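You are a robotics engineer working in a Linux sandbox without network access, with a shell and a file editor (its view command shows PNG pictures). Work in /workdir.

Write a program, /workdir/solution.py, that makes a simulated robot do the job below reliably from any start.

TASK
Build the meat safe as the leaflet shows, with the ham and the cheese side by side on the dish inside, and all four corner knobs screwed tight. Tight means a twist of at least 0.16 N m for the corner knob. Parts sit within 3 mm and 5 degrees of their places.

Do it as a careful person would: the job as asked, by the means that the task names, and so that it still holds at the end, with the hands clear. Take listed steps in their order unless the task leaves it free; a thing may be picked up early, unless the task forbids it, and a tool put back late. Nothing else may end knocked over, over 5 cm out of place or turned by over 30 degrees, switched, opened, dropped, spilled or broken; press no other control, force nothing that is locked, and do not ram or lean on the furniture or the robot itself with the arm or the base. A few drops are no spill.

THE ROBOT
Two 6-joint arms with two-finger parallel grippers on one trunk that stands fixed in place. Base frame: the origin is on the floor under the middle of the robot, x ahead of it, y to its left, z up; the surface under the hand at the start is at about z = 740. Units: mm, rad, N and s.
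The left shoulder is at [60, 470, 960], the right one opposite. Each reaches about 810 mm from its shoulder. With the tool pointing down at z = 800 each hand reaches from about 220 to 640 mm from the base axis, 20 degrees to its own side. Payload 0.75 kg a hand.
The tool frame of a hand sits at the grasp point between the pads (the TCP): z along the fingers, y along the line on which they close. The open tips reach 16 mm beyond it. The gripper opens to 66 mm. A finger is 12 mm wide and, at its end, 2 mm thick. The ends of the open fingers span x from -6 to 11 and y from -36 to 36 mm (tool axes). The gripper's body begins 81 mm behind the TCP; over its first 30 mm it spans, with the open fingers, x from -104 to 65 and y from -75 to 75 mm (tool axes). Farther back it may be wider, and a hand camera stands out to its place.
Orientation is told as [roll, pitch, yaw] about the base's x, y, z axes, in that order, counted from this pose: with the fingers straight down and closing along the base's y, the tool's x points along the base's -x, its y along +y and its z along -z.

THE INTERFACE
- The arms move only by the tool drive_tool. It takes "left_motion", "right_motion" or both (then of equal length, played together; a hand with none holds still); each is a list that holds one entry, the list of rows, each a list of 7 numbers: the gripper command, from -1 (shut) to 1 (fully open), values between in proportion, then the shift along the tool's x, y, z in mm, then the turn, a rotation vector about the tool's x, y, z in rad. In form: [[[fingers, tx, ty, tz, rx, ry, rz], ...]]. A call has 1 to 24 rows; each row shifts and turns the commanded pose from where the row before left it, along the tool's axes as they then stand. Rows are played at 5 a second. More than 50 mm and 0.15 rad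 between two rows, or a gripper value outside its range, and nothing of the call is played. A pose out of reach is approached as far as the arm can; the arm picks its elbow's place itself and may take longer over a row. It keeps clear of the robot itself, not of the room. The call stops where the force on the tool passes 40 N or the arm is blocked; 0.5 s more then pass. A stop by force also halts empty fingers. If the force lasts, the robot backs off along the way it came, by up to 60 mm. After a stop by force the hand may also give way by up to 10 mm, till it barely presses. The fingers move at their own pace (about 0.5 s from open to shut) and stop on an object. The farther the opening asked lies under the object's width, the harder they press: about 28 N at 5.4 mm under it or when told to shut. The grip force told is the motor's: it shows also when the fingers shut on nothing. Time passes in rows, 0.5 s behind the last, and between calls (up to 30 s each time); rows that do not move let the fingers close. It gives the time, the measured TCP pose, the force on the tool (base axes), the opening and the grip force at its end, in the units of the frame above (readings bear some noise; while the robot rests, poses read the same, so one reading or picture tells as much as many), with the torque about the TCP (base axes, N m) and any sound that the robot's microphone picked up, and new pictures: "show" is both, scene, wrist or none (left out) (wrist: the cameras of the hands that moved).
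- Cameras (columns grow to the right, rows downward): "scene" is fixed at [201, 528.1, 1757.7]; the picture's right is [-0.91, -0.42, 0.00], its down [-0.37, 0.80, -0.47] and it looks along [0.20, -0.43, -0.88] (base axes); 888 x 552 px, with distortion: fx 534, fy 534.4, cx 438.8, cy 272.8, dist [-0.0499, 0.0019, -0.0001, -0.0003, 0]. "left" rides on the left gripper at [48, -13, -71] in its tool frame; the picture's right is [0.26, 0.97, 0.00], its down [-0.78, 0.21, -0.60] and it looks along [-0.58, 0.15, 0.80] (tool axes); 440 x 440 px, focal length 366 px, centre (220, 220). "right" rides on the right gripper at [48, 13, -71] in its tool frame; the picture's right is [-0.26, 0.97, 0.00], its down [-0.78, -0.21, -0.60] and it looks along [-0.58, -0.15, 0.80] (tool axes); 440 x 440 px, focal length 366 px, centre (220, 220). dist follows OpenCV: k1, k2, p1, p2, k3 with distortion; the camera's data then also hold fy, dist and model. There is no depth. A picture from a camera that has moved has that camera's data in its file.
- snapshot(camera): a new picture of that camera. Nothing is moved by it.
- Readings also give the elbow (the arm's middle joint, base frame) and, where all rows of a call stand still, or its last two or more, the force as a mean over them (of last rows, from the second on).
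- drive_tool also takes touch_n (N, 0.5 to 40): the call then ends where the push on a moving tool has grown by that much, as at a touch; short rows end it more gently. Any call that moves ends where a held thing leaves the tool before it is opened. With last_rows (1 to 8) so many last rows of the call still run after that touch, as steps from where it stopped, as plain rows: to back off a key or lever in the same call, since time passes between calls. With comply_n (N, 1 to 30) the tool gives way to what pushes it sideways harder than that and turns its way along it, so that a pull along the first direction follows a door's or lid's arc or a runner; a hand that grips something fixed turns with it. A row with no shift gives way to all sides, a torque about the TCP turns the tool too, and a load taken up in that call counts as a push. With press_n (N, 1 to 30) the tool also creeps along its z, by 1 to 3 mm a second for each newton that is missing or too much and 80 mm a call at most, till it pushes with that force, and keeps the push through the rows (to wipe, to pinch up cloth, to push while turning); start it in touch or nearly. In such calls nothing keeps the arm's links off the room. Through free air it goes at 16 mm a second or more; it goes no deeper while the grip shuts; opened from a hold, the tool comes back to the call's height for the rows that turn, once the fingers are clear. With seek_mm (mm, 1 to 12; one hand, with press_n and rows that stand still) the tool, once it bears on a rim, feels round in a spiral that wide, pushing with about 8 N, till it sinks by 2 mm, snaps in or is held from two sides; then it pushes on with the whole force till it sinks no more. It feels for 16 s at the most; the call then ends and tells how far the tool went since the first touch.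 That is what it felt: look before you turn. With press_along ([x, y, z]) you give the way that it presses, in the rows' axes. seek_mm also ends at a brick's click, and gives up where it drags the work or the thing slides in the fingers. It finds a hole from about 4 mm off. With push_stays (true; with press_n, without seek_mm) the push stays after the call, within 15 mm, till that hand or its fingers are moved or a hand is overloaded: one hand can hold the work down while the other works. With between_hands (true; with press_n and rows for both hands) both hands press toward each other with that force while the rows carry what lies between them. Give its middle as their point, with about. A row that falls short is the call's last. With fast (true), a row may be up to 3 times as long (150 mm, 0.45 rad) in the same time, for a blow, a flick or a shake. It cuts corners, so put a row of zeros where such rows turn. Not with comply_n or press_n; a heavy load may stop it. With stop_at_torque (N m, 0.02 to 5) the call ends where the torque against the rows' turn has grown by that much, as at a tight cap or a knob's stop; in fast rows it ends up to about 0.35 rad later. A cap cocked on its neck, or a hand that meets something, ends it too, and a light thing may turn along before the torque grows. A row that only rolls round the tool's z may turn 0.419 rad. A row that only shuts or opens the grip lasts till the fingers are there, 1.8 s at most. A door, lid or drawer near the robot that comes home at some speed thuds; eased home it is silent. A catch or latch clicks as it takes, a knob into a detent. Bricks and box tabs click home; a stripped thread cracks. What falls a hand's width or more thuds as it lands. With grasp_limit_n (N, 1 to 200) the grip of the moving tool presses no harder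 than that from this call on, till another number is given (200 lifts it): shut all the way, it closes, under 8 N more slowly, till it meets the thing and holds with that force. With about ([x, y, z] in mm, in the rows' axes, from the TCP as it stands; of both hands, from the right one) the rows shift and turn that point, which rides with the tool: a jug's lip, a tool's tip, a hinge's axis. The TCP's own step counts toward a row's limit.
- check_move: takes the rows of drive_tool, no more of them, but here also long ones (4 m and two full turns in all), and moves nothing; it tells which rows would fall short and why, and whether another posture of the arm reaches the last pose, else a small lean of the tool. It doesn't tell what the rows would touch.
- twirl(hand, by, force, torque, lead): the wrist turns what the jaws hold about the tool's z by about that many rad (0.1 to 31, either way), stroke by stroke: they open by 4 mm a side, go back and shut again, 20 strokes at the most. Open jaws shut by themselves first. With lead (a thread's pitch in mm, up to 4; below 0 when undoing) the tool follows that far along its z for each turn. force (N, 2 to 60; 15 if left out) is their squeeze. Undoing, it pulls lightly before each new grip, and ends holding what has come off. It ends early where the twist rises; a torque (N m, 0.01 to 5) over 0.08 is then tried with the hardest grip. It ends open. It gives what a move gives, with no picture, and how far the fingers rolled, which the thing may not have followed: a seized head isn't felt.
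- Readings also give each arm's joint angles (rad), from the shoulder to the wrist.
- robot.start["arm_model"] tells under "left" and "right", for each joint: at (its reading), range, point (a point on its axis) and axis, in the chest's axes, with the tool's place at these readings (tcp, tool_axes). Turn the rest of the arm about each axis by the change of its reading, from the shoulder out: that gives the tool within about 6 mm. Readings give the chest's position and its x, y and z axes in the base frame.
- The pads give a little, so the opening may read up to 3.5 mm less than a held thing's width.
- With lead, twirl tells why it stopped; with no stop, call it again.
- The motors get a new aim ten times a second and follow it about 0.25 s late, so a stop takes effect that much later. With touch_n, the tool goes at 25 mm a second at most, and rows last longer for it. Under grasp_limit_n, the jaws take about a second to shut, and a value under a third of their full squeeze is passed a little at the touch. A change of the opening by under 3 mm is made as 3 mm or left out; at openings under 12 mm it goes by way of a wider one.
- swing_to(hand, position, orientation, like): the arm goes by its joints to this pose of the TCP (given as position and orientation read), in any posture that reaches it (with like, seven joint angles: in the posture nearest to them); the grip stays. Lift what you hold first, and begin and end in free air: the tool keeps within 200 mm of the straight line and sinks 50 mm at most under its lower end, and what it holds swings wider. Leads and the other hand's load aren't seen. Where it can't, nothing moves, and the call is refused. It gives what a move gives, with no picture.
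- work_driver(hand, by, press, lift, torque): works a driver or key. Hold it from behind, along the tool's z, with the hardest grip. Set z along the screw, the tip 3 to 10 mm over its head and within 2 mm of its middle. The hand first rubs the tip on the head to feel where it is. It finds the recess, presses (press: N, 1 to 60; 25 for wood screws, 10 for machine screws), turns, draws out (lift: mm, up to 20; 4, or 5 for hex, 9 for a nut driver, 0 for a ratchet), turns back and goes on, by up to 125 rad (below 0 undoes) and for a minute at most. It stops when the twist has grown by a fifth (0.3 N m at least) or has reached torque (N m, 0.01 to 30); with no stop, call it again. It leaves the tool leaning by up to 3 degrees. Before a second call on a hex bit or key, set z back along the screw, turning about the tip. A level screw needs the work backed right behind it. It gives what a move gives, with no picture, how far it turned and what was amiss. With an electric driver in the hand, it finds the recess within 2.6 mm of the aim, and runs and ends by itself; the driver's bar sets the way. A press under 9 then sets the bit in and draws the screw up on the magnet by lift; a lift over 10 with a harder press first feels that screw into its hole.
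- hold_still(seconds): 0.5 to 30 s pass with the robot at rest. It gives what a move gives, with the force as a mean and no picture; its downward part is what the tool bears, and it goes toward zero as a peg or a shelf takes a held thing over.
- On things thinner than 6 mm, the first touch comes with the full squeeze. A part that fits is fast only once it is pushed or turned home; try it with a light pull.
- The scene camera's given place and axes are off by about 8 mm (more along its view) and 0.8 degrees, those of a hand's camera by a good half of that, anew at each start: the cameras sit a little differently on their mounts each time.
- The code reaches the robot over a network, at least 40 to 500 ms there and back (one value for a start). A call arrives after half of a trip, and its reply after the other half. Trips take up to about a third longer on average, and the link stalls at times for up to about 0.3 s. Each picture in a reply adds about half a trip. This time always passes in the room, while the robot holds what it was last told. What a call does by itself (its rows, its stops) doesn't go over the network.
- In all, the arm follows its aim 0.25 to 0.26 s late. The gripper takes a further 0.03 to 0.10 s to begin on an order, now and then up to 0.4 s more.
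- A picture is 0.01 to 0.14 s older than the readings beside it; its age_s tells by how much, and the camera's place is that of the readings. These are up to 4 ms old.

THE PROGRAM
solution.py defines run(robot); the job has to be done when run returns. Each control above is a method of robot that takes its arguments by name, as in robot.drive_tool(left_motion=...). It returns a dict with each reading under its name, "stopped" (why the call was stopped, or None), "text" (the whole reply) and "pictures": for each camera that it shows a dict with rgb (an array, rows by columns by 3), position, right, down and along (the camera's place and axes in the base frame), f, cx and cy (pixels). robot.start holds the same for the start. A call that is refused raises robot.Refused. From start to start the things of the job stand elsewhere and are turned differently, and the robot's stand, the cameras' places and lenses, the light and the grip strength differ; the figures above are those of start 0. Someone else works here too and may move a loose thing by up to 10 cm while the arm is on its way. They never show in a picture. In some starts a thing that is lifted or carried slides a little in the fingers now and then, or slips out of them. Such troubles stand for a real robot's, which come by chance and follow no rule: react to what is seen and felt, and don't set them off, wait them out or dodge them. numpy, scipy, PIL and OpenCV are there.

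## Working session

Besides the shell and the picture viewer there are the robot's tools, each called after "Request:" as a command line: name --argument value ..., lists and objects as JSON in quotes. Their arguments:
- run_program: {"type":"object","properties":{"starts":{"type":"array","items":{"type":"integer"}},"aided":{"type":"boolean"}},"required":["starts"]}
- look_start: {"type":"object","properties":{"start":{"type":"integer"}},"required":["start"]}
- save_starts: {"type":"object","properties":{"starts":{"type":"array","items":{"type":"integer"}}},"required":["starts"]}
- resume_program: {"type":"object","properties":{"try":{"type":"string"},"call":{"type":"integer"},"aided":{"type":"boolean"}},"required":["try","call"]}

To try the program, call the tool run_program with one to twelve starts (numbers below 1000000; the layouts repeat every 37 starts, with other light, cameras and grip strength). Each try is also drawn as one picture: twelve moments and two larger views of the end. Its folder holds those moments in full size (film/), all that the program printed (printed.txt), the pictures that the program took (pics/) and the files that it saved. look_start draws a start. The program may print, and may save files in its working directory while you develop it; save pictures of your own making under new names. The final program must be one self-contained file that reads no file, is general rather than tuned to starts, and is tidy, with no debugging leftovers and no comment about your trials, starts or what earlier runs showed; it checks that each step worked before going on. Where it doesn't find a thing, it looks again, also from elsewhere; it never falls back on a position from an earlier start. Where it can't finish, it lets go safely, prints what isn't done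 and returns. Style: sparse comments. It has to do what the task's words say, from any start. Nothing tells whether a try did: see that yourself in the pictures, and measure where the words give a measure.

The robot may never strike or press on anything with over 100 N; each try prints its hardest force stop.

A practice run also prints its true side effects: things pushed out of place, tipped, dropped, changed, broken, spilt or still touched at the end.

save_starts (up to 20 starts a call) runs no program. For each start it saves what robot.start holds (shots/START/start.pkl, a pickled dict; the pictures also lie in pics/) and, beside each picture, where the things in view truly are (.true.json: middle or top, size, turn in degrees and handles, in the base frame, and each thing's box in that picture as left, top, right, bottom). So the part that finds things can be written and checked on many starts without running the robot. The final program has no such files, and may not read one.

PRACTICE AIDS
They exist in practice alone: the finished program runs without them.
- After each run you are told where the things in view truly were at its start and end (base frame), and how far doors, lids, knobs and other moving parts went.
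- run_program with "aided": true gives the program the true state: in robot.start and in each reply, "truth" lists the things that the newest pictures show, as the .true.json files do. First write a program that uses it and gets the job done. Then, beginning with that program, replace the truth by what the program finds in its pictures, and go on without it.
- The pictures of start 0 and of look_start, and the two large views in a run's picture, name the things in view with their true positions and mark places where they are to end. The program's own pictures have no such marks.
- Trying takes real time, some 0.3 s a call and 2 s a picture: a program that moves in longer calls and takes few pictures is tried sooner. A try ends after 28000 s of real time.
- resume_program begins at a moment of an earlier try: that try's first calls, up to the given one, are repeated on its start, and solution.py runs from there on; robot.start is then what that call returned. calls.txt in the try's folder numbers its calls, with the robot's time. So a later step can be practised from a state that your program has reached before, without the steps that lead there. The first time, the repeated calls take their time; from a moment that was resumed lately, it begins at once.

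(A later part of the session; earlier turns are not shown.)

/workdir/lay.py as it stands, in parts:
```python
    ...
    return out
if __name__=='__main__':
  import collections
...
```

```bash
cd /workdir && ls && wc -l src/* && cat src/10_math.py src/20_arm.py
```

```text
cal1.pkl
cal1.py
cal2.py
cal3.py
cal4.py
ev.py
exp1.py
fr1.py
kin0.py
lay.py
lib0.py
montage.py
pics
runs
shots
solution.py
src
start0
v
   92 src/10_math.py
  207 src/20_arm.py
  305 src/30_vision.py
   18 src/40_parts.py
   59 src/50_calib.py
   30 src/dev.py
  711 total
"""Builds the meat safe with both arms. Units: mm, rad, N; poses are 4x4 matrices."""
import itertools

import cv2
import numpy as np
from scipy.optimize import least_squares
from scipy.spatial.transform import Rotation

inv = np.linalg.inv
norm = np.linalg.norm
rad = np.radians
TABLE = 740.0
DOWN = np.diag([-1.0, 1.0, -1.0])


class Failed(Exception):
    """A step could not be done."""


class Stopped(Failed):
    """The robot ended a move early."""


# ---------------------------------------------------------------- geometry

def rot_x(a):
    c, s = np.cos(a), np.sin(a)
    return np.array([[1, 0, 0], [0, c, -s], [0, s, c]])


def rot_y(a):
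    c, s = np.cos(a), np.sin(a)
    return np.array([[c, 0, s], [0, 1, 0], [-s, 0, c]])


def rot_z(a):
    c, s = np.cos(a), np.sin(a)
    return np.array([[c, -s, 0], [s, c, 0], [0, 0, 1]])


def pose(p=(0, 0, 0), R=None):
    T = np.eye(4)
    T[:3, 3] = p
    if R is not None:
        T[:3, :3] = R
    return T


def flat(x, y, z, yaw=0.0):
    return pose((x, y, z), rot_z(yaw))


def twist(v):
    return pose(v[:3], cv2.Rodrigues(np.array(v[3:6], float))[0])


def untwist(T):
    return np.r_[T[:3, 3], Rotation.from_matrix(T[:3, :3]).as_rotvec()]


def apply(T, points):
    return np.asarray(points, float) @ T[:3, :3].T + T[:3, 3]


def shifted(T, d):
    return pose(T[:3, 3] + d, T[:3, :3])


def raised(T, dz):
    return shifted(T, (0, 0, dz))


def blend(A, B, t):
    turn = untwist(inv(A) @ B)[3:]
    return pose(A[:3, 3] * (1 - t) + B[:3, 3] * t, A[:3, :3] @ cv2.Rodrigues(turn * t)[0])


def wrap(a, period=2 * np.pi):
    return (a + period / 2) % period - period / 2


def yaw_of(T):
    return np.arctan2(T[1, 0], T[0, 0])


def lean_of(T):
    return np.arccos(np.clip(T[2, 2], -1, 1))


def hand(p, yaw=0.0, tilt=0.0, roll=0.0):
    """Tool pose: fingers down, then tipped by tilt toward the heading yaw."""
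    return pose(p, rot_z(yaw) @ rot_y(-tilt) @ rot_x(roll) @ DOWN)


# ---------------------------------------------------------------- arms

UPPER = np.array([59.55, 0.0, 300.0])
FOREARM = 300.0
TOOL = 199.8
OPEN = 66.0
LOW = np.array([-3.0, -1.7, 0.40, -2.9, 0.22, -2.99])
HIGH = np.array([3.0, 1.16, 3.0, 2.9, 2.14, 2.99])


class Arm:
    """One arm: its calibrated kinematics, and motion that allows for sag and joint friction."""

    def __init__(self, rig, side):
        self.rig, self.side = rig, side
        model = rig.robot.start["arm_model"][side]
        self.shoulder = np.add(model["point"][1], (0, 0, round(rig.robot.start["chest position"][2])))
        self.sign = np.sign(model["axis"][0][2])
        self.read(rig.robot.start)
        picture = rig.robot.start["pictures"][side]
        self.nominal_mount = inv(self.forward(self.q)) @ camera_pose(picture)
        self.calibrate(np.zeros(17))
        self.sag = np.array([0, -17, -12, 0, 3, 0]) * 1e-3
        self.band = np.array([5, 11.5, 10, 4, 3, 6.5]) * 1e-3
        self.cmd = self.q + self.sag
        self.synced = False
        self.opening = OPEN
        self.held = None

    def calibrate(self, v):
        """v: joint offsets (6), camera mount error (6), shift (3) and tilt (2) of the arm's foot."""
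        self.errors = v
        self.mount = self.nominal_mount @ twist(v[6:12])
        self.root = pose(self.shoulder) @ twist(np.r_[v[12:17], 0]) @ pose(-self.shoulder)

    def links(self, q):
        A = rot_z(self.sign * q[0]) @ rot_y(q[1])
        B = A @ rot_y(q[2])
        R = B @ rot_z(self.sign * q[3]) @ rot_y(q[4]) @ rot_z(self.sign * q[5])
        elbow = self.shoulder + A @ UPPER
        wrist = elbow + B[:, 2] * FOREARM
        return elbow, wrist, pose(wrist + R[:, 2] * TOOL, R)

    def forward(self, q):
        return self.links(q)[2]

    def inverse(self, T):
        w = T[:3, 3] - TOOL * T[:3, 2] - self.shoulder
        upper, kink = norm(UPPER), np.arctan2(UPPER[0], UPPER[2])
        c = (w @ w - upper ** 2 - FOREARM ** 2) / (2 * upper * FOREARM)
        if abs(c) >= 1:
            return None
        bend, waist = np.arccos(c), np.arctan2(w[1], w[0])
        lift = np.arctan2(norm(w[:2]), w[2]) - np.arctan2(FOREARM * np.sin(bend), upper + FOREARM * c)
        M = (rot_z(waist) @ rot_y(lift + bend)).T @ T[:3, :3]
        return np.array([self.sign * waist, lift - kink, bend + kink, self.sign * np.arctan2(M[1, 2], M[0, 2]),
                         np.arccos(np.clip(M[2, 2], -1, 1)), self.sign * np.arctan2(M[2, 1], -M[2, 0])])

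    def tool(self, q=None):
        """Where the TCP truly is at the readings q."""
        return self.root @ self.forward((self.q if q is None else q) + self.errors[:6])

    def joints(self, T, margin=0.0):
        """The readings at which the TCP truly is at T, or None if out of reach."""
        q = self.inverse(inv(self.root) @ T)
        if q is None:
            return None
        q = q - self.errors[:6]
        room = margin * np.array([0, 0.2, 1, 1, 1, 0.7])
        return q if np.all(q > LOW + room) and np.all(q < HIGH - room) else None

    def read(self, reply):
        side = self.side
        q = np.array(reply[side + "_joint angles"])[[0, 1, 3, 4, 5, 6]]
        told = pose(reply[side + "_position"], Rotation.from_euler("xyz", reply[side + "_orientation"]).as_matrix() @ DOWN)
        here = self.forward(q)
        weight = np.array([14, 14, 14, 2500, 2500, 2500])
        J = np.array([untwist(inv(here) @ self.forward(q + 1e-5 * e)) / 1e-5 * weight for e in np.eye(6)]).T
        self.q = q + np.linalg.solve(J.T @ J + 2500 ** 2 * np.eye(6), J.T @ (untwist(inv(here) @ told) * weight))
        self.width = reply[side + "_grip_width"]
        self.force = np.array(reply[side + "_wrist_force"])

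    def lose_sync(self):
        self.cmd, self.synced = self.q + self.sag, False

    def sync(self):
        """In free air, makes the commanded pose known again."""
        if not self.synced:
            self.swing(self.q)

    def swing(self, q):
        cmd = q + self.sag
        T = self.forward(cmd)
        angles = Rotation.from_matrix(T[:3, :3] @ DOWN).as_euler("xyz")
        self.rig.call("swing_to", hand=self.side, position=T[:3, 3].tolist(), orientation=angles.tolist(),
                      like=np.insert(cmd, 2, 0).tolist())
        self.cmd, self.synced = cmd, True

    def play(self, cmds, rest=0, **options):
        """Drives through the commanded joint angles cmds, one row each."""
        grip = 2 * self.opening / OPEN - 1
        rows, T = [], self.forward(self.cmd)
        for cmd in cmds:
            goal = self.forward(cmd)
            step = untwist(inv(T) @ goal)
            parts = int(max(norm(step[:3]) / 49, norm(step[3:]) / 0.148)) + 1
            way = [blend(T, goal, k / parts) for k in range(parts + 1)]
            rows += [[grip] + untwist(inv(a) @ b).tolist() for a, b in zip(way, way[1:])]
            T, self.cmd = goal, cmd
        rows += [[grip] + [0.0] * 6] * rest
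        for k in range(0, len(rows), 24):
            reply = self.rig.call("drive_tool", **{self.side + "_motion": [rows[k:k + 24]]}, **options)
            if reply["stopped"]:
                self.lose_sync()
                raise Stopped(f"{self.side} arm stopped: {reply['stopped']}")

    def line(self, q, goal, step):
        """Joint angles along the straight way from q to the pose goal; None if the way leaves the arm's reach."""
        start = self.tool(q)
        gap = untwist(inv(start) @ goal)
        count = int(max(norm(gap[:3]) / step, norm(gap[3:]) / min(0.13, step / 150))) + 1
        way = [self.joints(blend(start, goal, k / count), -0.04) for k in range(1, count + 1)]
        if any(w is None for w in way) or np.abs(np.diff([q] + way, axis=0)).max() > 0.4:
            return None
        return way

    def follow(self, way, rest=0):
        """Goes through the joint angles of way, leading each joint by its friction."""
        cmds, last = [], self.q
        lead = np.clip(self.cmd - self.q - self.sag, -self.band, self.band)
        for q in way:
            lead = np.clip(lead + 4 * (q - last), -self.band, self.band)
            cmds.append(q + self.sag + lead)
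            last = q
        self.play(cmds, rest)
        if self.synced and norm(self.tool()[:3, 3] - self.tool(last)[:3, 3]) < 14:
            miss = np.clip(self.cmd - self.q - self.sag - lead, -0.01, 0.01) * (np.abs(lead) > 0.95 * self.band)
            self.sag = self.sag + 0.2 * miss
            self.band = np.clip(self.band + 0.06 * miss * np.sign(lead), 0.001, 0.03)

    def move(self, *goals, step=25.0, rest=0):
        """Straight moves, step mm a row."""
        way = [self.q]
        for goal in goals:
            part = self.line(way[-1], goal, step)
            if part is None:
                raise Failed(f"{self.side} arm cannot reach {goal[:3, 3].round()}")
            way += part
        self.follow(way[1:], rest)

    def nudge(self, goal):
        """One small closed-loop step: joints that must move are first taken through their dead band."""
        target = self.joints(goal, -0.05)
        if target is None:
            raise Failed(f"{self.side} arm cannot reach {goal[:3, 3].round()}")
        error = target - self.q
        way = np.sign(error)
        lead = way * np.maximum(way * (self.cmd - self.q - self.sag), 0.75 * self.band)
        needed = np.abs(error) > np.array([0.25, 0.4, 0.5, 1.0, 0.8, 2.0]) * 1e-3
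        self.play([np.where(needed, target + self.sag + lead, self.cmd)])

    def miss(self, goal, tip):
        """Shift and turn (base axes) that the point tip of the tool still lacks."""
        T = self.tool()
        return apply(goal, tip) - apply(T, tip), untwist(pose(R=goal[:3, :3] @ T[:3, :3].T))[3:]

    def settle(self, goal, tip=(0, 0, 0), across=0.5, height=1.0, angle=0.012, tries=10):
        for _ in range(tries):
            shift, turn = self.miss(goal, tip)
            if norm(shift[:2]) < across and abs(shift[2]) < height and norm(turn) < angle:
                return True
            self.nudge(goal)
        return False

    def jaws(self, opening, force=200, rest=2):
        self.opening = float(np.clip(opening, 0, OPEN))
        self.play([], rest, grasp_limit_n=force)


class Rig:
    """The robot with its two arms."""

    def __init__(self, robot):
        self.robot = robot
        self.left, self.right = self.arms = [Arm(self, side) for side in ("left", "right")]

    def call(self, control, **arguments):
        reply = getattr(self.robot, control)(**arguments)
        for arm in self.arms:
            if arm.side + "_position" in reply:
                arm.read(reply)
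                if arm.held:
                    arm.held.T = arm.tool() @ arm.held.grip
        return reply

    def other(self, arm):
        return self.right if arm is self.left else self.left

    def look(self, arm):
        return View(self.call("snapshot", camera=arm.side)["pictures"][arm.side], arm)


def camera_pose(picture):
    u, _, vt = np.linalg.svd(np.array([picture["right"], picture["down"], picture["along"]], float).T)
    return pose(picture["position"], u @ vt)
```

```bash
cd /workdir && cat src/30_vision.py src/40_parts.py src/50_calib.py src/dev.py exp1.py
```

```text
# ---------------------------------------------------------------- seeing

BRIGHT = np.array([0.45, 0.45, 0.1])
UP = np.array([0.0, 0.0, 1.0])
FINGER = np.array([(x, y, z) for z, half, thick in ((17, 7, 4), (-30, 18, 22), (-62, 26, 34))
                   for x in (-half, half) for y in (-1, thick)], float)
PALM = np.array(list(itertools.product((-45, 45), (-75, 75), (-62, -150))), float)


class Shape:
    """Sample points on a part's edges, and boxes for what it hides.

    An edge point has a place, a direction, the normals of its two faces and a flag for when both faces show:
    1 the first is the brighter, 0 either may be, -1 no edge is seen. tint is the colour that the part has more of
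    than its surroundings; pure parts are seen by that colour alone.
    """

    def __init__(self, tint, pure=False, top=None):
        self.tint, self.pure = np.array(tint, float), pure
        self.top = self.tint if top is None else top
        self.edges = np.zeros((0, 13))
        self.boxes = []
        self.drums = []

    def line(self, a, b, first, second, crease, step=4.0, trim=1.0):
        a, b = np.array(a, float), np.array(b, float)
        length = norm(b - a)
        count = max(1, round((length - 2 * trim) / step))
        t = trim + (np.arange(count) + 0.5) / count * (length - 2 * trim)
        d = (b - a) / length
        rows = np.hstack([a + t[:, None] * d, np.tile(np.r_[d, first, second, crease], (count, 1))])
        self.edges = np.vstack([self.edges, rows])

    def rim(self, outline, z, facing=1, crease=1, step=4.0, trim=1.0):
        """outline runs anticlockwise round solid material, clockwise round a hole."""
        for a, b in zip(outline, np.roll(outline, -1, 0)):
            out = np.array([b[1] - a[1], a[0] - b[0], 0]) / norm(b - a)
            self.line((*a, z), (*b, z), facing * UP, out, crease, step, trim)

    def uprights(self, outline, low, high, crease=0, step=6.0):
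        for before, a, after in zip(np.roll(outline, 1, 0), outline, np.roll(outline, -1, 0)):
            faces = [np.array([d[1], -d[0], 0]) / norm(d) for d in (a - before, after - a)]
            self.line((*a, low), (*a, high), *faces, crease, step)

    def box(self, low, high):
        self.boxes.append((np.array(low, float), np.array(high, float)))

    def drum(self, radius, low, high, x=0.0, y=0.0):
        """An upright cylinder, whose outline depends on where it is seen from."""
        self.drums.append((x, y, radius, low, high))

    def seen_from(self, eye):
        rows = [self.edges]
        for x, y, radius, low, high in self.drums:
            away = eye[:2] - (x, y)
            if norm(away) > 1.5 * radius:
                for side in (-1, 1):
                    a = np.arctan2(away[1], away[0]) + side * np.arccos(radius / norm(away))
                    out = np.array([np.cos(a), np.sin(a), 0])
                    front = side * np.array([out[1], -out[0], 0])
                    for z in np.linspace(low, high, max(3, int((high - low) / 2))):
                        rows.append([np.r_[(x, y, z) + radius * out, UP, front, out - 0.3 * front, -1]])
        return np.vstack(rows)


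def rectangle(half_x, half_y, x=0.0, y=0.0):
    return np.array([(1, -1), (1, 1), (-1, 1), (-1, -1)]) * (half_x, half_y) + (x, y)


def circle(radius, count=16, x=0.0, y=0.0):
    a = np.arange(count) * 2 * np.pi / count
    return np.c_[np.cos(a), np.sin(a)] * radius / np.cos(np.pi / count) + (x, y)


class Thing:
    def __init__(self, name, shape, T=None):
        self.name, self.shape, self.T = name, shape, T
        self.grip = None


class View:
    """A hand camera's picture with the camera's calibrated pose."""

    def __init__(self, picture, arm):
        self.rgb, self.arm, self.q = picture["rgb"], arm, arm.q.copy()
        self.f, self.centre = picture["f"], np.array([picture["cx"], picture["cy"]]) - 0.5
        self.size = np.array(self.rgb.shape[1::-1])
        self.image = cv2.GaussianBlur(self.rgb.astype(np.float32), (0, 0), 0.7)
        self.T = arm.tool() @ arm.mount
        self.free = free_pixels(self, [(a.tool(), a.width) for a in arm.rig.arms])

    def project(self, points, T=None):
        local = apply(inv(self.T if T is None else T), points)
        return local[..., :2] / np.maximum(local[..., 2:], 1) * self.f + self.centre, local

    def shows(self, uv):
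        inside = np.all((uv > 3) & (uv < self.size - 4), axis=-1)
        at = np.clip(uv + 0.5, 0, self.size - 1).astype(int)
        return inside & self.free[at[..., 1], at[..., 0]]

    def on_plane(self, uv, z):
        rays = np.c_[(np.atleast_2d(uv) - self.centre) / self.f, np.ones(len(np.atleast_2d(uv)))] @ self.T[:3, :3].T
        return self.T[:3, 3] + rays * (z - self.T[2, 3]) / np.minimum(rays[:, 2:], -1e-3)


def free_pixels(view, hands):
    """The pixels that no gripper covers."""
    mask = np.ones(view.size[::-1], np.uint8)
    for T, width in hands:
        parts = [(FINGER + (0, width / 2, 0)) * (1, side, 1) for side in (-1, 1)]
        if norm(T[:3, 3] - view.T[:3, 3]) > 110:
            parts.append(PALM)
        for part in parts:
            uv, local = view.project(apply(T, part))
            if local[:, 2].max() > 5:
                hull = cv2.convexHull(np.clip(uv, -2e4, 2e4).astype(np.int32))
                cv2.fillConvexPoly(mask, hull, 0)
    return mask > 0


def hidden(points, eye, things):
    out = np.zeros(len(points), bool)
    for thing in things:
        if thing.T is None or not thing.shape.boxes:
            continue
        back = inv(thing.T)
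        start = apply(back, points)
        ray = apply(back, eye) - start
        ray[np.abs(ray) < 1e-9] = 1e-9
        for low, high in thing.shape.boxes:
            a, b = (low + 0.35 - start) / ray, (high - 0.35 - start) / ray
            enter, leave = np.minimum(a, b).max(1), np.maximum(a, b).min(1)
            out |= (enter < leave) & (leave > 0) & (enter < 1)
    return out


def outline(view, thing, T, camera, things=()):
    """The edge points of thing at T that face the camera: places on it, pixels, normals and expected colour steps."""
    eye = apply(inv(T), camera[:3, 3])
    E = thing.shape.seen_from(eye)
    sight = eye - E[:, :3]
    sight /= norm(sight, axis=1)[:, None]
    a, b = (sight * E[:, 6:9]).sum(1), (sight * E[:, 9:12]).sum(1)
    crease = (a > 0) & (b > 0)
    keep = (np.maximum(a, b) > 0.04) & ~(crease & (E[:, 12] < 0))
    keep[keep] = ~hidden(apply(T, E[keep, :3]), camera[:3, 3], things)
    E, a, crease = E[keep], a[keep], crease[keep]
    uv = view.project(apply(T, E[:, :3]), camera)[0]
    along = view.project(apply(T, E[:, :3] + 0.1 * E[:, 3:6]), camera)[0] - uv
    normal = along[:, ::-1] * (1, -1) / (norm(along, axis=1)[:, None] + 1e-12)
    face, edge = np.where(a[:, None] > 0, E[:, 6:9], E[:, 9:12]), np.where(a[:, None] > 0, E[:, 9:12], E[:, 6:9])
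    into = (edge * face).sum(1)[:, None] * face - edge
    inward = view.project(apply(T, E[:, :3] + 0.1 * into), camera)[0] - uv
    normal *= np.where((inward * normal).sum(1) < 0, -1, 1)[:, None]
    want = np.where(face[:, 2:] > 0.9, thing.shape.top, thing.shape.tint)
    want = np.where(crease[:, None], E[:, 12:] * BRIGHT, want)
    return E[:, :3], uv, normal, want


def find_edges(view, uv, normal, want, pure, reach):
    """Looks along each normal for the likeliest edge; gives its offset in pixels and its contrast."""
    t = np.arange(-reach - 1.5, reach + 1.6, 0.5)
    profile = 0
    for k in (-1.2, 0, 1.2):
        grid = ((uv + k * normal[:, ::-1] * (1, -1))[:, None] + t[:, None] * normal[:, None]).astype(np.float32)
        profile = profile + cv2.remap(view.image, grid, None, cv2.INTER_LINEAR, borderMode=cv2.BORDER_REPLICATE) / 3
    step = profile[:, 4:] - profile[:, :-4]
    level = (profile[:, 4:] + profile[:, :-4]) / 2 + 20
    t = t[2:-2]
    agree = (step / level * want[:, None]).sum(2)
    size = norm(step, axis=2)
    contrast = size / level.mean(2) / 1.73
    if pure:
        size = contrast = np.where(np.abs(want.sum(1, keepdims=True)) < 0.5, agree, contrast)
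    peak = np.zeros(size.shape, bool)
    peak[:, 1:-1] = (size[:, 1:-1] >= size[:, :-2]) & (size[:, 1:-1] > size[:, 2:])
    contrast = np.clip(contrast, 0, 0.3) * peak * np.where(agree < -0.01, 0.15, 1)
    j = np.clip((contrast * np.exp(-(t / reach) ** 2)).argmax(1), 1, len(t) - 2)
    i = np.arange(len(uv))
    a, b, c = size[i, j - 1], size[i, j], size[i, j + 1]
    return t[j] + 0.5 * np.clip(0.5 * (a - c) / np.minimum(a - 2 * b + c, -1e-9), -1, 1), contrast[i, j]


class Freedom:
    """Lets things move together: sigma is how far, along and about the axes of frame."""

    def __init__(self, things, sigma, frame=None):
        self.things = list(things)
        self.frame = (self.things[0].T if frame is None else frame).copy()
        self.sigma = np.maximum(np.array(sigma, float), [1e-3] * 3 + [1e-6] * 3)
        self.x = np.zeros(6)
        self.spread = self.sigma

    def motion(self):
        return self.frame @ twist(self.x) @ inv(self.frame)


def resting(things, shift, turn, frame=None, height=0.3):
    return Freedom(things, (shift, shift, height, 0, 0, turn), frame)


STEADY = (0.3, 0.3, 0.3, 1e-3, 1e-3, 1e-3)
FINE = (4, 3, 2.5, 2)
WIDE = (10, 7, 5, 3.5, 2.5, 2)


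def fit(views, freedoms, world, reaches=FINE, camera=STEADY):
    """Moves the freed things till their edges lie on those in the views; gives each one's share of edges found."""
    things = list(dict.fromkeys(t for f in freedoms for t in f.things))
    world = list(dict.fromkeys(list(world) + things))
    first = {t: t.T.copy() for t in things}
    eyes = [Freedom([], camera, v.T) for v in views]
    blocks = list(freedoms) + eyes
    prior = np.concatenate([b.sigma for b in blocks]) ** -2

    def place():
        for t in things:
            t.T = first[t]
            for f in reversed(freedoms):
                if t in f.things:
                    t.T = f.motion() @ t.T

    for reach in reaches:
        matches, shown = [], dict.fromkeys(things, 0)
        for view, eye in zip(views, eyes):
            for t in things:
                points, uv, normal, want = outline(view, t, t.T, eye.frame @ twist(eye.x), world)
                ok = view.shows(uv + reach * normal) & view.shows(uv - reach * normal)
                if not ok.any():
                    continue
                points, uv, normal = points[ok], uv[ok], normal[ok]
                offset, contrast = find_edges(view, uv, normal, want[ok], t.shape.pure, reach)
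                shown[t] += len(points)
                ok = contrast > 0.035
                matches.append((view, eye, t, points[ok], normal[ok], (uv + offset[:, None] * normal)[ok],
                                np.minimum(contrast[ok] / 0.15, 1)))
        for _ in range(4):
            x = np.concatenate([b.x for b in blocks])
            H, g, found = np.diag(prior), prior * x, dict.fromkeys(things, 0)
            for view, eye, t, points, normal, target, trust in matches:
                C = eye.frame @ twist(eye.x)
                X = apply(t.T, points)
                uv, local = view.project(X, C)
                r = ((uv - target) * normal).sum(1)
                slope = np.c_[normal, -(normal * local[:, :2]).sum(1) / local[:, 2]] * view.f / local[:, 2:] @ C[:3, :3].T
                J = np.zeros((len(r), len(x)))
                for k, b in enumerate(blocks):
                    if b is eye or t in b.things:
                        F = b.frame @ twist(b.x)
                        part = np.c_[slope @ b.frame[:3, :3], np.cross(X - F[:3, 3], slope) @ b.frame[:3, :3]]
                        J[:, 6 * k:6 * k + 6] = -part if b is eye else part
                w = trust / (1 + (r / (0.25 * reach)) ** 2) / (0.35 * reach) ** 2
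                H += J.T @ (J * w[:, None])
                g += J.T @ (w * r)
                found[t] += (np.abs(r) < 1.1).sum()
            x = x - np.linalg.solve(H, g)
            for k, b in enumerate(blocks):
                b.x = x[6 * k:6 * k + 6]
            place()
    covariance = inv(H)
    for k, b in enumerate(blocks):
        b.covariance = covariance[6 * k:6 * k + 6, 6 * k:6 * k + 6]
        b.spread = np.sqrt(np.diag(b.covariance))
    for t in things:
        t.found, t.shown = found[t], shown[t]
    return [found[t] / max(shown[t], 12) for t in things]


def scan(views, things, frame, half, yaws, step, world=(), keep=3):
    """Tries the things, as one body, on a level grid round frame; gives the motions that suit the views best."""
    xs, ys = (np.arange(-int(h / step), int(h / step) + 1) * step for h in np.broadcast_to(half, 2))
    grid = np.array([(x, y, 0) for x in xs for y in ys], float)
    scores = np.zeros((len(yaws), len(grid)))
    turns = [pose(frame[:3, 3]) @ pose(R=rot_z(a)) @ pose(-frame[:3, 3]) for a in yaws]
    for view in views:
        blur = np.clip(0.55 * step * view.f / norm(frame[:3, 3] - view.T[:3, 3]), 1.0, 7.0)
        soft = cv2.GaussianBlur(np.log(view.image + 20), (0, 0), blur) * blur * 2.5 / 8
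        slopes = np.stack([cv2.Sobel(soft, -1, 1, 0), cv2.Sobel(soft, -1, 0, 1)], 2).reshape(*soft.shape[:2], 6)
        usable = cv2.erode(view.free.astype(np.uint8), np.ones((3, 3)), iterations=int(blur), borderValue=0)
        slopes *= usable[..., None]
        shifts = (grid @ view.T[:3, :3]).astype(np.float32)
        for thing, (k, turn) in itertools.product(things, enumerate(turns)):
            T = turn @ thing.T
            points, _, normal, want = outline(view, thing, T, view.T, world if len(yaws) == 1 else ())
            pick = np.nonzero(want.any(1))[0]
            pick = pick[::max(1, len(pick) * len(things) // 110)]
            if not len(pick):
                continue
            local = view.project(apply(T, points[pick]))[1].astype(np.float32)[None] + shifts[:, None]
            uv = local[..., :2] / np.maximum(local[..., 2:], 1) * np.float32(view.f) + view.centre.astype(np.float32)
            weights = (normal[pick, :, None] * want[pick, None, :]).reshape(-1, 6).astype(np.float32)
            value = 0
            for channels in (slice(0, 3), slice(3, 6)):
                seen = cv2.remap(np.ascontiguousarray(slopes[..., channels]), uv, None, cv2.INTER_LINEAR)
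                value = value + np.einsum("gpc,pc->gp", seen, weights[:, channels])
            scores[k] += np.clip(value / 0.3, -0.7, 1).sum(1)
    best = []
    for _ in range(keep):
        k, j = np.unravel_index(scores.argmax(), scores.shape)
        best.append(pose(grid[j]) @ turns[k])
        near = np.abs(np.arange(len(yaws)) - k) <= 2
        scores[np.ix_(near, norm(grid - grid[j], axis=1) < 3.1 * step)] = -np.inf
    return best


# ---------------------------------------------------------------- the parts

WOOD = (0.0, 1.5, -1.5)
GREEN = (-1.6, 1.6, 0.0)
BASE_TOP = 28.6
CORNERS = np.array([(97.0, 72.0), (-97.0, 72.0), (-97.0, -72.0), (97.0, -72.0)])


def base_shape():
    """Origin: middle of the top face, x along its length."""
    s = Shape(WOOD, top=BRIGHT)
    s.rim(rectangle(115, 90), 0, step=6, trim=8)
    for x, y in CORNERS:
        s.rim(rectangle(8.25, 8.25, x, y)[::-1], 0, step=3, trim=1.5)
    s.box((-115, -90, -BASE_TOP), (115, 90, 0))
    return s


# ---------------------------------------------------------------- self-calibration

ERROR_SIZE = np.array([0.015, 0.01, 0.01, 0.06, 0.015, 0.08, 4, 4, 4, 0.006, 0.006, 0.006, 3, 3, 1.5, 0.006, 0.006])


def sighting(view, base, world):
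    """The base's pose as the camera sees it, and the weights that this measurement deserves."""
    seen = Thing("base", base.shape, base.T.copy())
    free = Freedom([seen], (20, 20, 20, 0.1, 0.1, 0.1))
    share = fit([view], [free], [t for t in world if t is not base], WIDE, camera=(0,) * 6)[0]
    if share < 0.55 or seen.found < 70:
        return None
    floor = np.diag(np.array([0.15, 0.15, 0.15, 7e-4, 7e-4, 5e-4]) ** 2)
    return view.arm, view.q, inv(view.T) @ seen.T, np.linalg.cholesky(inv(free.covariance + floor)).T


def solve_calibration(arms, base, sightings):
    """Finds the errors of both arms and the base's place that best explain all sightings."""
    def residuals(v):
        for k, arm in enumerate(arms):
            arm.calibrate(v[17 * k:17 * k + 17] * ERROR_SIZE)
        base.T = flat(v[-3], v[-2], TABLE + BASE_TOP, v[-1] / 100)
        out = [weights @ untwist(inv(base.T) @ arm.tool(q) @ arm.mount @ seen) for arm, q, seen, weights in sightings]
        out = np.array(out)
        size = norm(out, axis=1, keepdims=True)
        return np.r_[(out / (1 + (size / 5) ** 2) ** 0.25).ravel(), v[:-3]]

    start = np.r_[np.concatenate([arm.errors / ERROR_SIZE for arm in arms]), base.T[:2, 3], 100 * yaw_of(base.T)]
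    result = least_squares(residuals, start, max_nfev=25)
    return norm(residuals(result.x)[:6 * len(sightings)].reshape(-1, 6), axis=1)


def aimed(arm, target, distance, yaw, tilt, roll=0.0, row=-0.2):
    """A tool pose whose camera sees target from distance, row above or below the picture's middle."""
    T = hand((0, 0, 0), yaw, tilt, roll)
    C = T @ arm.mount
    return pose(target - C[:3, 3] - C[:3, :3] @ (0, row, 1) * distance / np.hypot(1, row), T[:3, :3])


def calibration_poses(arm, base, count, floor):
    """Views of the base from postures as unlike each other as the arm can take."""
    rng = np.random.default_rng(1)
    options = []
    for _ in range(3000):
        T = aimed(arm, base.T[:3, 3], rng.uniform(290, 400), rng.uniform(-2.6, 2.6), rng.uniform(-0.7, 0.55),
                  rng.uniform(-0.4, 0.4))
        q = arm.joints(T, 0.2)
        if q is not None and (T @ arm.mount)[2, 2] < -0.62 and T[0, 3] > 200 and floor(T):
            options.append(q)
    if len(options) < count:
        raise Failed(f"the {arm.side} arm cannot look at the base")
    options = np.array(options)
    spread = options * (1.5, 0.7, 0.7, 1.2, 1.5, 0.7)
    chosen = [int(norm(spread - spread.mean(0), axis=1).argmin())]
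    while len(chosen) < count:
        chosen.append(int(norm(spread[:, None] - spread[chosen], axis=2).min(1).argmax()))
    return sorted(options[chosen], key=lambda q: q[5])


# ---------------------------------------------------------------- dev
import pickle, time, os
np.set_printoptions(suppress=True, precision=2, linewidth=170)
VIEWS = []
TRUTH = {}
CALLS = [0]
_call = Rig.call
def call(self, control, **a):
    r = _call(self, control, **a)
    CALLS[0] += 1
    self.last = r
    if control == 'snapshot' and r.get('truth'):
        self.truth = r['truth']
    return r
Rig.call = call
_look = Rig.look
def look(self, arm, tag=''):
    v = _look(self, arm)
    VIEWS.append(dict(rgb=v.rgb, T=v.T, side=arm.side, q=arm.q.copy(), tag=tag or getattr(self, 'tag', ''), call=CALLS[0], truth=self.last.get('truth'),
                      hands=[(a.tool(), a.width) for a in self.arms], mount=arm.mount, errors=arm.errors.copy(),
                      things=[(t.name, None if t.T is None else t.T.copy()) for t in getattr(self, 'world', [])]))
    v.index = len(VIEWS) - 1
    return v
Rig.look = look
def dump():
    pickle.dump(VIEWS, open('views.pkl', 'wb'))
def true(robot, name):
    return [t for t in robot.start['truth'] if name in t['name']]

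def run(robot):
    rig = Rig(robot); L, R = rig.arms
    try:
        b = true(robot, 'base')[0]
        base = Thing('base', base_shape(), flat(b['centre'][0], b['centre'][1], TABLE + BASE_TOP, rad(b['yaw'])))
        park = {L: hand((300, 400, 1040)), R: hand((300, -400, 1040))}
        for a in rig.arms: a.swing(a.joints(park[a]))
        S = []
        for a in rig.arms:
            t0 = time.time()
            floor = lambda T: T[2, 3] > (975 if T[1, 3] > base.T[1, 3] + 20 else 900)
            for k, q in enumerate(calibration_poses(a, base, 9, floor)):
                a.follow([a.q + (q - a.q) * t for t in np.linspace(0, 1, 2 + int(abs(q - a.q).max() / 0.14))[1:]], 1)
                v = rig.look(a, 'cal')
                c = Thing('b', base.shape, base.T.copy())
                c.T = scan([v], [c], c.T, 50, rad(np.arange(-9, 10, 3)), 5)[0] @ c.T
                s = sighting(v, c, [])
                if s: S.append(s)
                print(a.side, q, s is not None, solve_calibration(rig.arms, base, S)[-9:])
            print(np.degrees(a.errors[:6]), a.errors[6:9], a.errors[12:15], a.sag * 1000, a.band * 1000, base.T[:3, 3], np.degrees(yaw_of(base.T)), time.time() - t0)
            a.follow([a.q + (a.joints(park[a]) - a.q) * t for t in np.linspace(0, 1, 20)[1:]])
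        P = true(robot, 'post'); pc = np.mean([p['centre'] for p in P], 0)
        def see(a, target, d, yaw, tilt, tag, roll=0):
            T = aimed(a, np.array(target, float), d, yaw, tilt, roll)
            q = a.joints(T)
            if q is None: print('no', tag); return
            a.follow([a.q + (q - a.q) * t for t in np.linspace(0, 1, 2 + int(abs(q - a.q).max() / 0.1))[1:]], 1)
            rig.look(a, tag)
        for yaw in (-1.5, -0.7, 0, 0.8, 1.5): see(L, pc + (0, 0, 50), 230, yaw, -0.1, 'posts')
        pn = np.mean([p['centre'] for p in true(robot, 'panel')], 0)
        for yaw in (1.5, 0.7, 0, -0.9): see(L, pn + (0, 0, 30), 290, yaw, -0.1, 'panels')
        for n, d in (('frame', 300), ('knob', 170), ('lid', 240), ('cheese', 200), ('ham', 200)):
            for yaw, tilt in ((0, 0), (0.9, 0.15), (-0.8, -0.1)): see(R, true(robot, n)[0]['centre'], d, yaw, tilt, n)
        R.follow([R.q + (R.joints(park[R]) - R.q) * t for t in np.linspace(0, 1, 20)[1:]])
        L.move(hand((350, 300, 1020)))
        L.move(hand((400, 50, 1020)))
        for yaw, tilt in ((0, 0), (-0.9, 0.15), (-0.5, 0.2)): see(L, true(robot, 'dish')[0]['centre'], 220, yaw, tilt, 'dish')
        L.move(hand((base.T[0, 3] - 40, base.T[1, 3], 860)))
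        for w in (45, 26, 6, 0):
            L.jaws(w); rig.look(L, 'fingers')
        L.jaws(66)
        p = P[0]; G = hand((p['centre'][0], p['centre'][1], 872), rad(p['yaw'] + 90))
        L.move(hand((base.T[0, 3] - 40, base.T[1, 3], 960)), raised(G, 80)); L.jaws(44)
        L.move(raised(G, 10), step=15); rig.look(L, 'pre')
        for k in range(8):
            L.nudge(G); print('nudge', *L.miss(G, (0, 0, 0)), (L.cmd - L.q) * 1000)
        rig.look(L, 'pre')
        L.jaws(0); print(L.width); rig.look(L, 'held')
        for dz in (3, 6, 10, 15, 20):
            L.nudge(raised(G, dz)); print('lift', *L.miss(raised(G, dz), (0, 0, 0)), (L.cmd - L.q) * 1000)
        L.move(raised(G, 60), step=10); rig.look(L, 'held')
        H = hand((base.T[0, 3] - 30, base.T[1, 3] + 10, 950), rad(p['yaw'] + 90))
        L.move(H, step=15); L.settle(H); rig.look(L, 'held')
        for yaw, tilt, d, z in ((1.57, 0.3, 230, 850), (1.0, 0.6, 170, 830), (1.57, 0.7, 150, 830)): see(R, (H[0, 3], H[1, 3], z), d, yaw, tilt, 'obs')
    finally:
        dump()
```

```bash
cd /workdir && ls runs runs/006_start0 && cat montage.py lay.py && cat > vw.py <<'EOF'
import pickle, sys, numpy as np, cv2
def load(run): return pickle.load(open(f'runs/{run}/views.pkl','rb'))
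def sheet(ims, cols, out, scale=1.0, labels=None):
    ims=[cv2.resize(np.ascontiguousarray(i),None,fx=scale,fy=scale,interpolation=cv2.INTER_CUBIC if scale>1 else cv2.INTER_AREA) for i in ims]
    h=max(i.shape[0] for i in ims); w=max(i.shape[1] for i in ims)
    rows=-(-len(ims)//cols); S=np.zeros((rows*h,cols*w,3),np.uint8)
    for k,i in enumerate(ims):
        if labels: cv2.putText(i,str(labels[k]),(4,14),0,0.45,(255,255,0),1)
        S[k//cols*h:k//cols*h+i.shape[0],k%cols*w:k%cols*w+i.shape[1]]=i
    cv2.imwrite(out,S[...,::-1])
if __name__=='__main__':
    V=load(sys.argv[1])
    if len(sys.argv)==2:
        print([(k,v['tag'],v['side'][0]) for k,v in enumerate(V)])
    else:
        idx=eval(sys.argv[2]); idx=list(idx)
        sheet([V[k]['rgb'] for k in idx],int(sys.argv[3]),'v/s.png',float(sys.argv[4]) if len(sys.argv)>4 else 1,[f"{k} {V[k]['tag']}" for k in idx])
EOF
python3 vw.py 006_start0; python3 vw.py 006_start6; python3 vw.py 006_start0 "range(18,27)" 3
```

```text
runs:
003_start1
004_start0
005_start1
005_start3
006_start0
006_start6

runs/006_start0:
calls.txt
film
film.png
pics
printed.txt
solution.py
views.pkl
import sys,cv2,numpy as np
def montage(files,cols,out,scale=1.0,labels=None):
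    ims=[cv2.imread(f) if isinstance(f,str) else f for f in files]
    h=max(i.shape[0] for i in ims);w=max(i.shape[1] for i in ims)
    rows=(len(ims)+cols-1)//cols
    M=np.zeros((rows*h,cols*w,3),np.uint8)
    for k,i in enumerate(ims):
        M[k//cols*h:k//cols*h+i.shape[0],k%cols*w:k%cols*w+i.shape[1]]=i
        l=labels[k] if labels else (files[k][-24:] if isinstance(files[k],str) else str(k))
        cv2.putText(M,l,(k%cols*w+3,k//cols*h+14),0,0.45,(0,255,255),1)
    if scale!=1: M=cv2.resize(M,None,fx=scale,fy=scale,interpolation=cv2.INTER_AREA if scale<1 else cv2.INTER_CUBIC)
    cv2.imwrite(out,M)
if __name__=='__main__':
    montage(sys.argv[4:],int(sys.argv[2]),sys.argv[1],float(sys.argv[3]))
import json,pickle,numpy as np
def things(s):
    out=[]
    for c in ['scene','left','right']:
        for t in json.load(open(f'shots/{s}/pics/000_{c}.true.json'))['things']:
            if not any(o['name']==t['name'] and o['centre']==t['centre'] for o in out): out.append(t)
    return out
if __name__=='__main__':
  import collections
  A=collections.defaultdict(list)
  for s in range(37):
    st=pickle.load(open(f'shots/{s}/start.pkl','rb'))
    T=things(s)
    print(s,'cam',st['pictures']['scene']['position'],st['pictures']['scene']['f'],st['pictures']['scene']['rgb'].shape[:2],'sh',st['arm_model']['left']['point'][1],st['arm_model']['right']['point'][1],st['chest position'],'z',T[0]['foot_top_z'], st['pictures']['left']['f'],st['pictures']['right']['f'])
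    for t in T: A[t['name']].append(t['centre']+[t['yaw']]+t['size'])
  for k,v in A.items():
    v=np.array(v);print(k,len(v),v.min(0),v.max(0))
[(0, 'cal', 'l'), (1, 'cal', 'l'), (2, 'cal', 'l'), (3, 'cal', 'l'), (4, 'cal', 'l'), (5, 'cal', 'l'), (6, 'cal', 'l'), (7, 'cal', 'l'), (8, 'cal', 'l'), (9, 'cal', 'r'), (10, 'cal', 'r'), (11, 'cal', 'r'), (12, 'cal', 'r'), (13, 'cal', 'r'), (14, 'cal', 'r'), (15, 'cal', 'r'), (16, 'cal', 'r'), (17, 'cal', 'r'), (18, 'posts', 'l'), (19, 'posts', 'l'), (20, 'posts', 'l'), (21, 'posts', 'l'), (22, 'posts', 'l'), (23, 'panels', 'l'), (24, 'panels', 'l'), (25, 'panels', 'l'), (26, 'panels', 'l'), (27, 'frame', 'r'), (28, 'frame', 'r'), (29, 'frame', 'r'), (30, 'knob', 'r'), (31, 'knob', 'r'), (32, 'knob', 'r'), (33, 'lid', 'r'), (34, 'lid', 'r'), (35, 'lid', 'r'), (36, 'cheese', 'r'), (37, 'cheese', 'r'), (38, 'dish', 'l'), (39, 'dish', 'l'), (40, 'fingers', 'l'), (41, 'fingers', 'l'), (42, 'fingers', 'l'), (43, 'fingers', 'l'), (44, 'pre', 'l'), (45, 'pre', 'l'), (46, 'held', 'l'), (47, 'held', 'l'), (48, 'held', 'l'), (49, 'obs', 'r'), (50, 'obs', 'r'), (51, 'obs', 'r')]
[(0, 'cal', 'l'), (1, 'cal', 'l'), (2, 'cal', 'l'), (3, 'cal', 'l'), (4, 'cal', 'l'), (5, 'cal', 'l'), (6, 'cal', 'l'), (7, 'cal', 'l'), (8, 'cal', 'l'), (9, 'cal', 'r'), (10, 'cal', 'r'), (11, 'cal', 'r'), (12, 'cal', 'r'), (13, 'cal', 'r'), (14, 'cal', 'r'), (15, 'cal', 'r'), (16, 'cal', 'r'), (17, 'cal', 'r'), (18, 'posts', 'l'), (19, 'posts', 'l'), (20, 'posts', 'l'), (21, 'posts', 'l'), (22, 'posts', 'l'), (23, 'panels', 'l'), (24, 'panels', 'l'), (25, 'panels', 'l'), (26, 'panels', 'l'), (27, 'frame', 'r'), (28, 'frame', 'r'), (29, 'frame', 'r'), (30, 'knob', 'r'), (31, 'knob', 'r'), (32, 'knob', 'r'), (33, 'lid', 'r'), (34, 'cheese', 'r'), (35, 'cheese',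 'r'), (36, 'dish', 'l'), (37, 'dish', 'l'), (38, 'dish', 'l'), (39, 'fingers', 'l'), (40, 'fingers', 'l'), (41, 'fingers', 'l'), (42, 'fingers', 'l'), (43, 'pre', 'l'), (44, 'pre', 'l'), (45, 'held', 'l'), (46, 'held', 'l'), (47, 'held', 'l'), (48, 'obs', 'r'), (49, 'obs', 'r'), (50, 'obs', 'r')]
```

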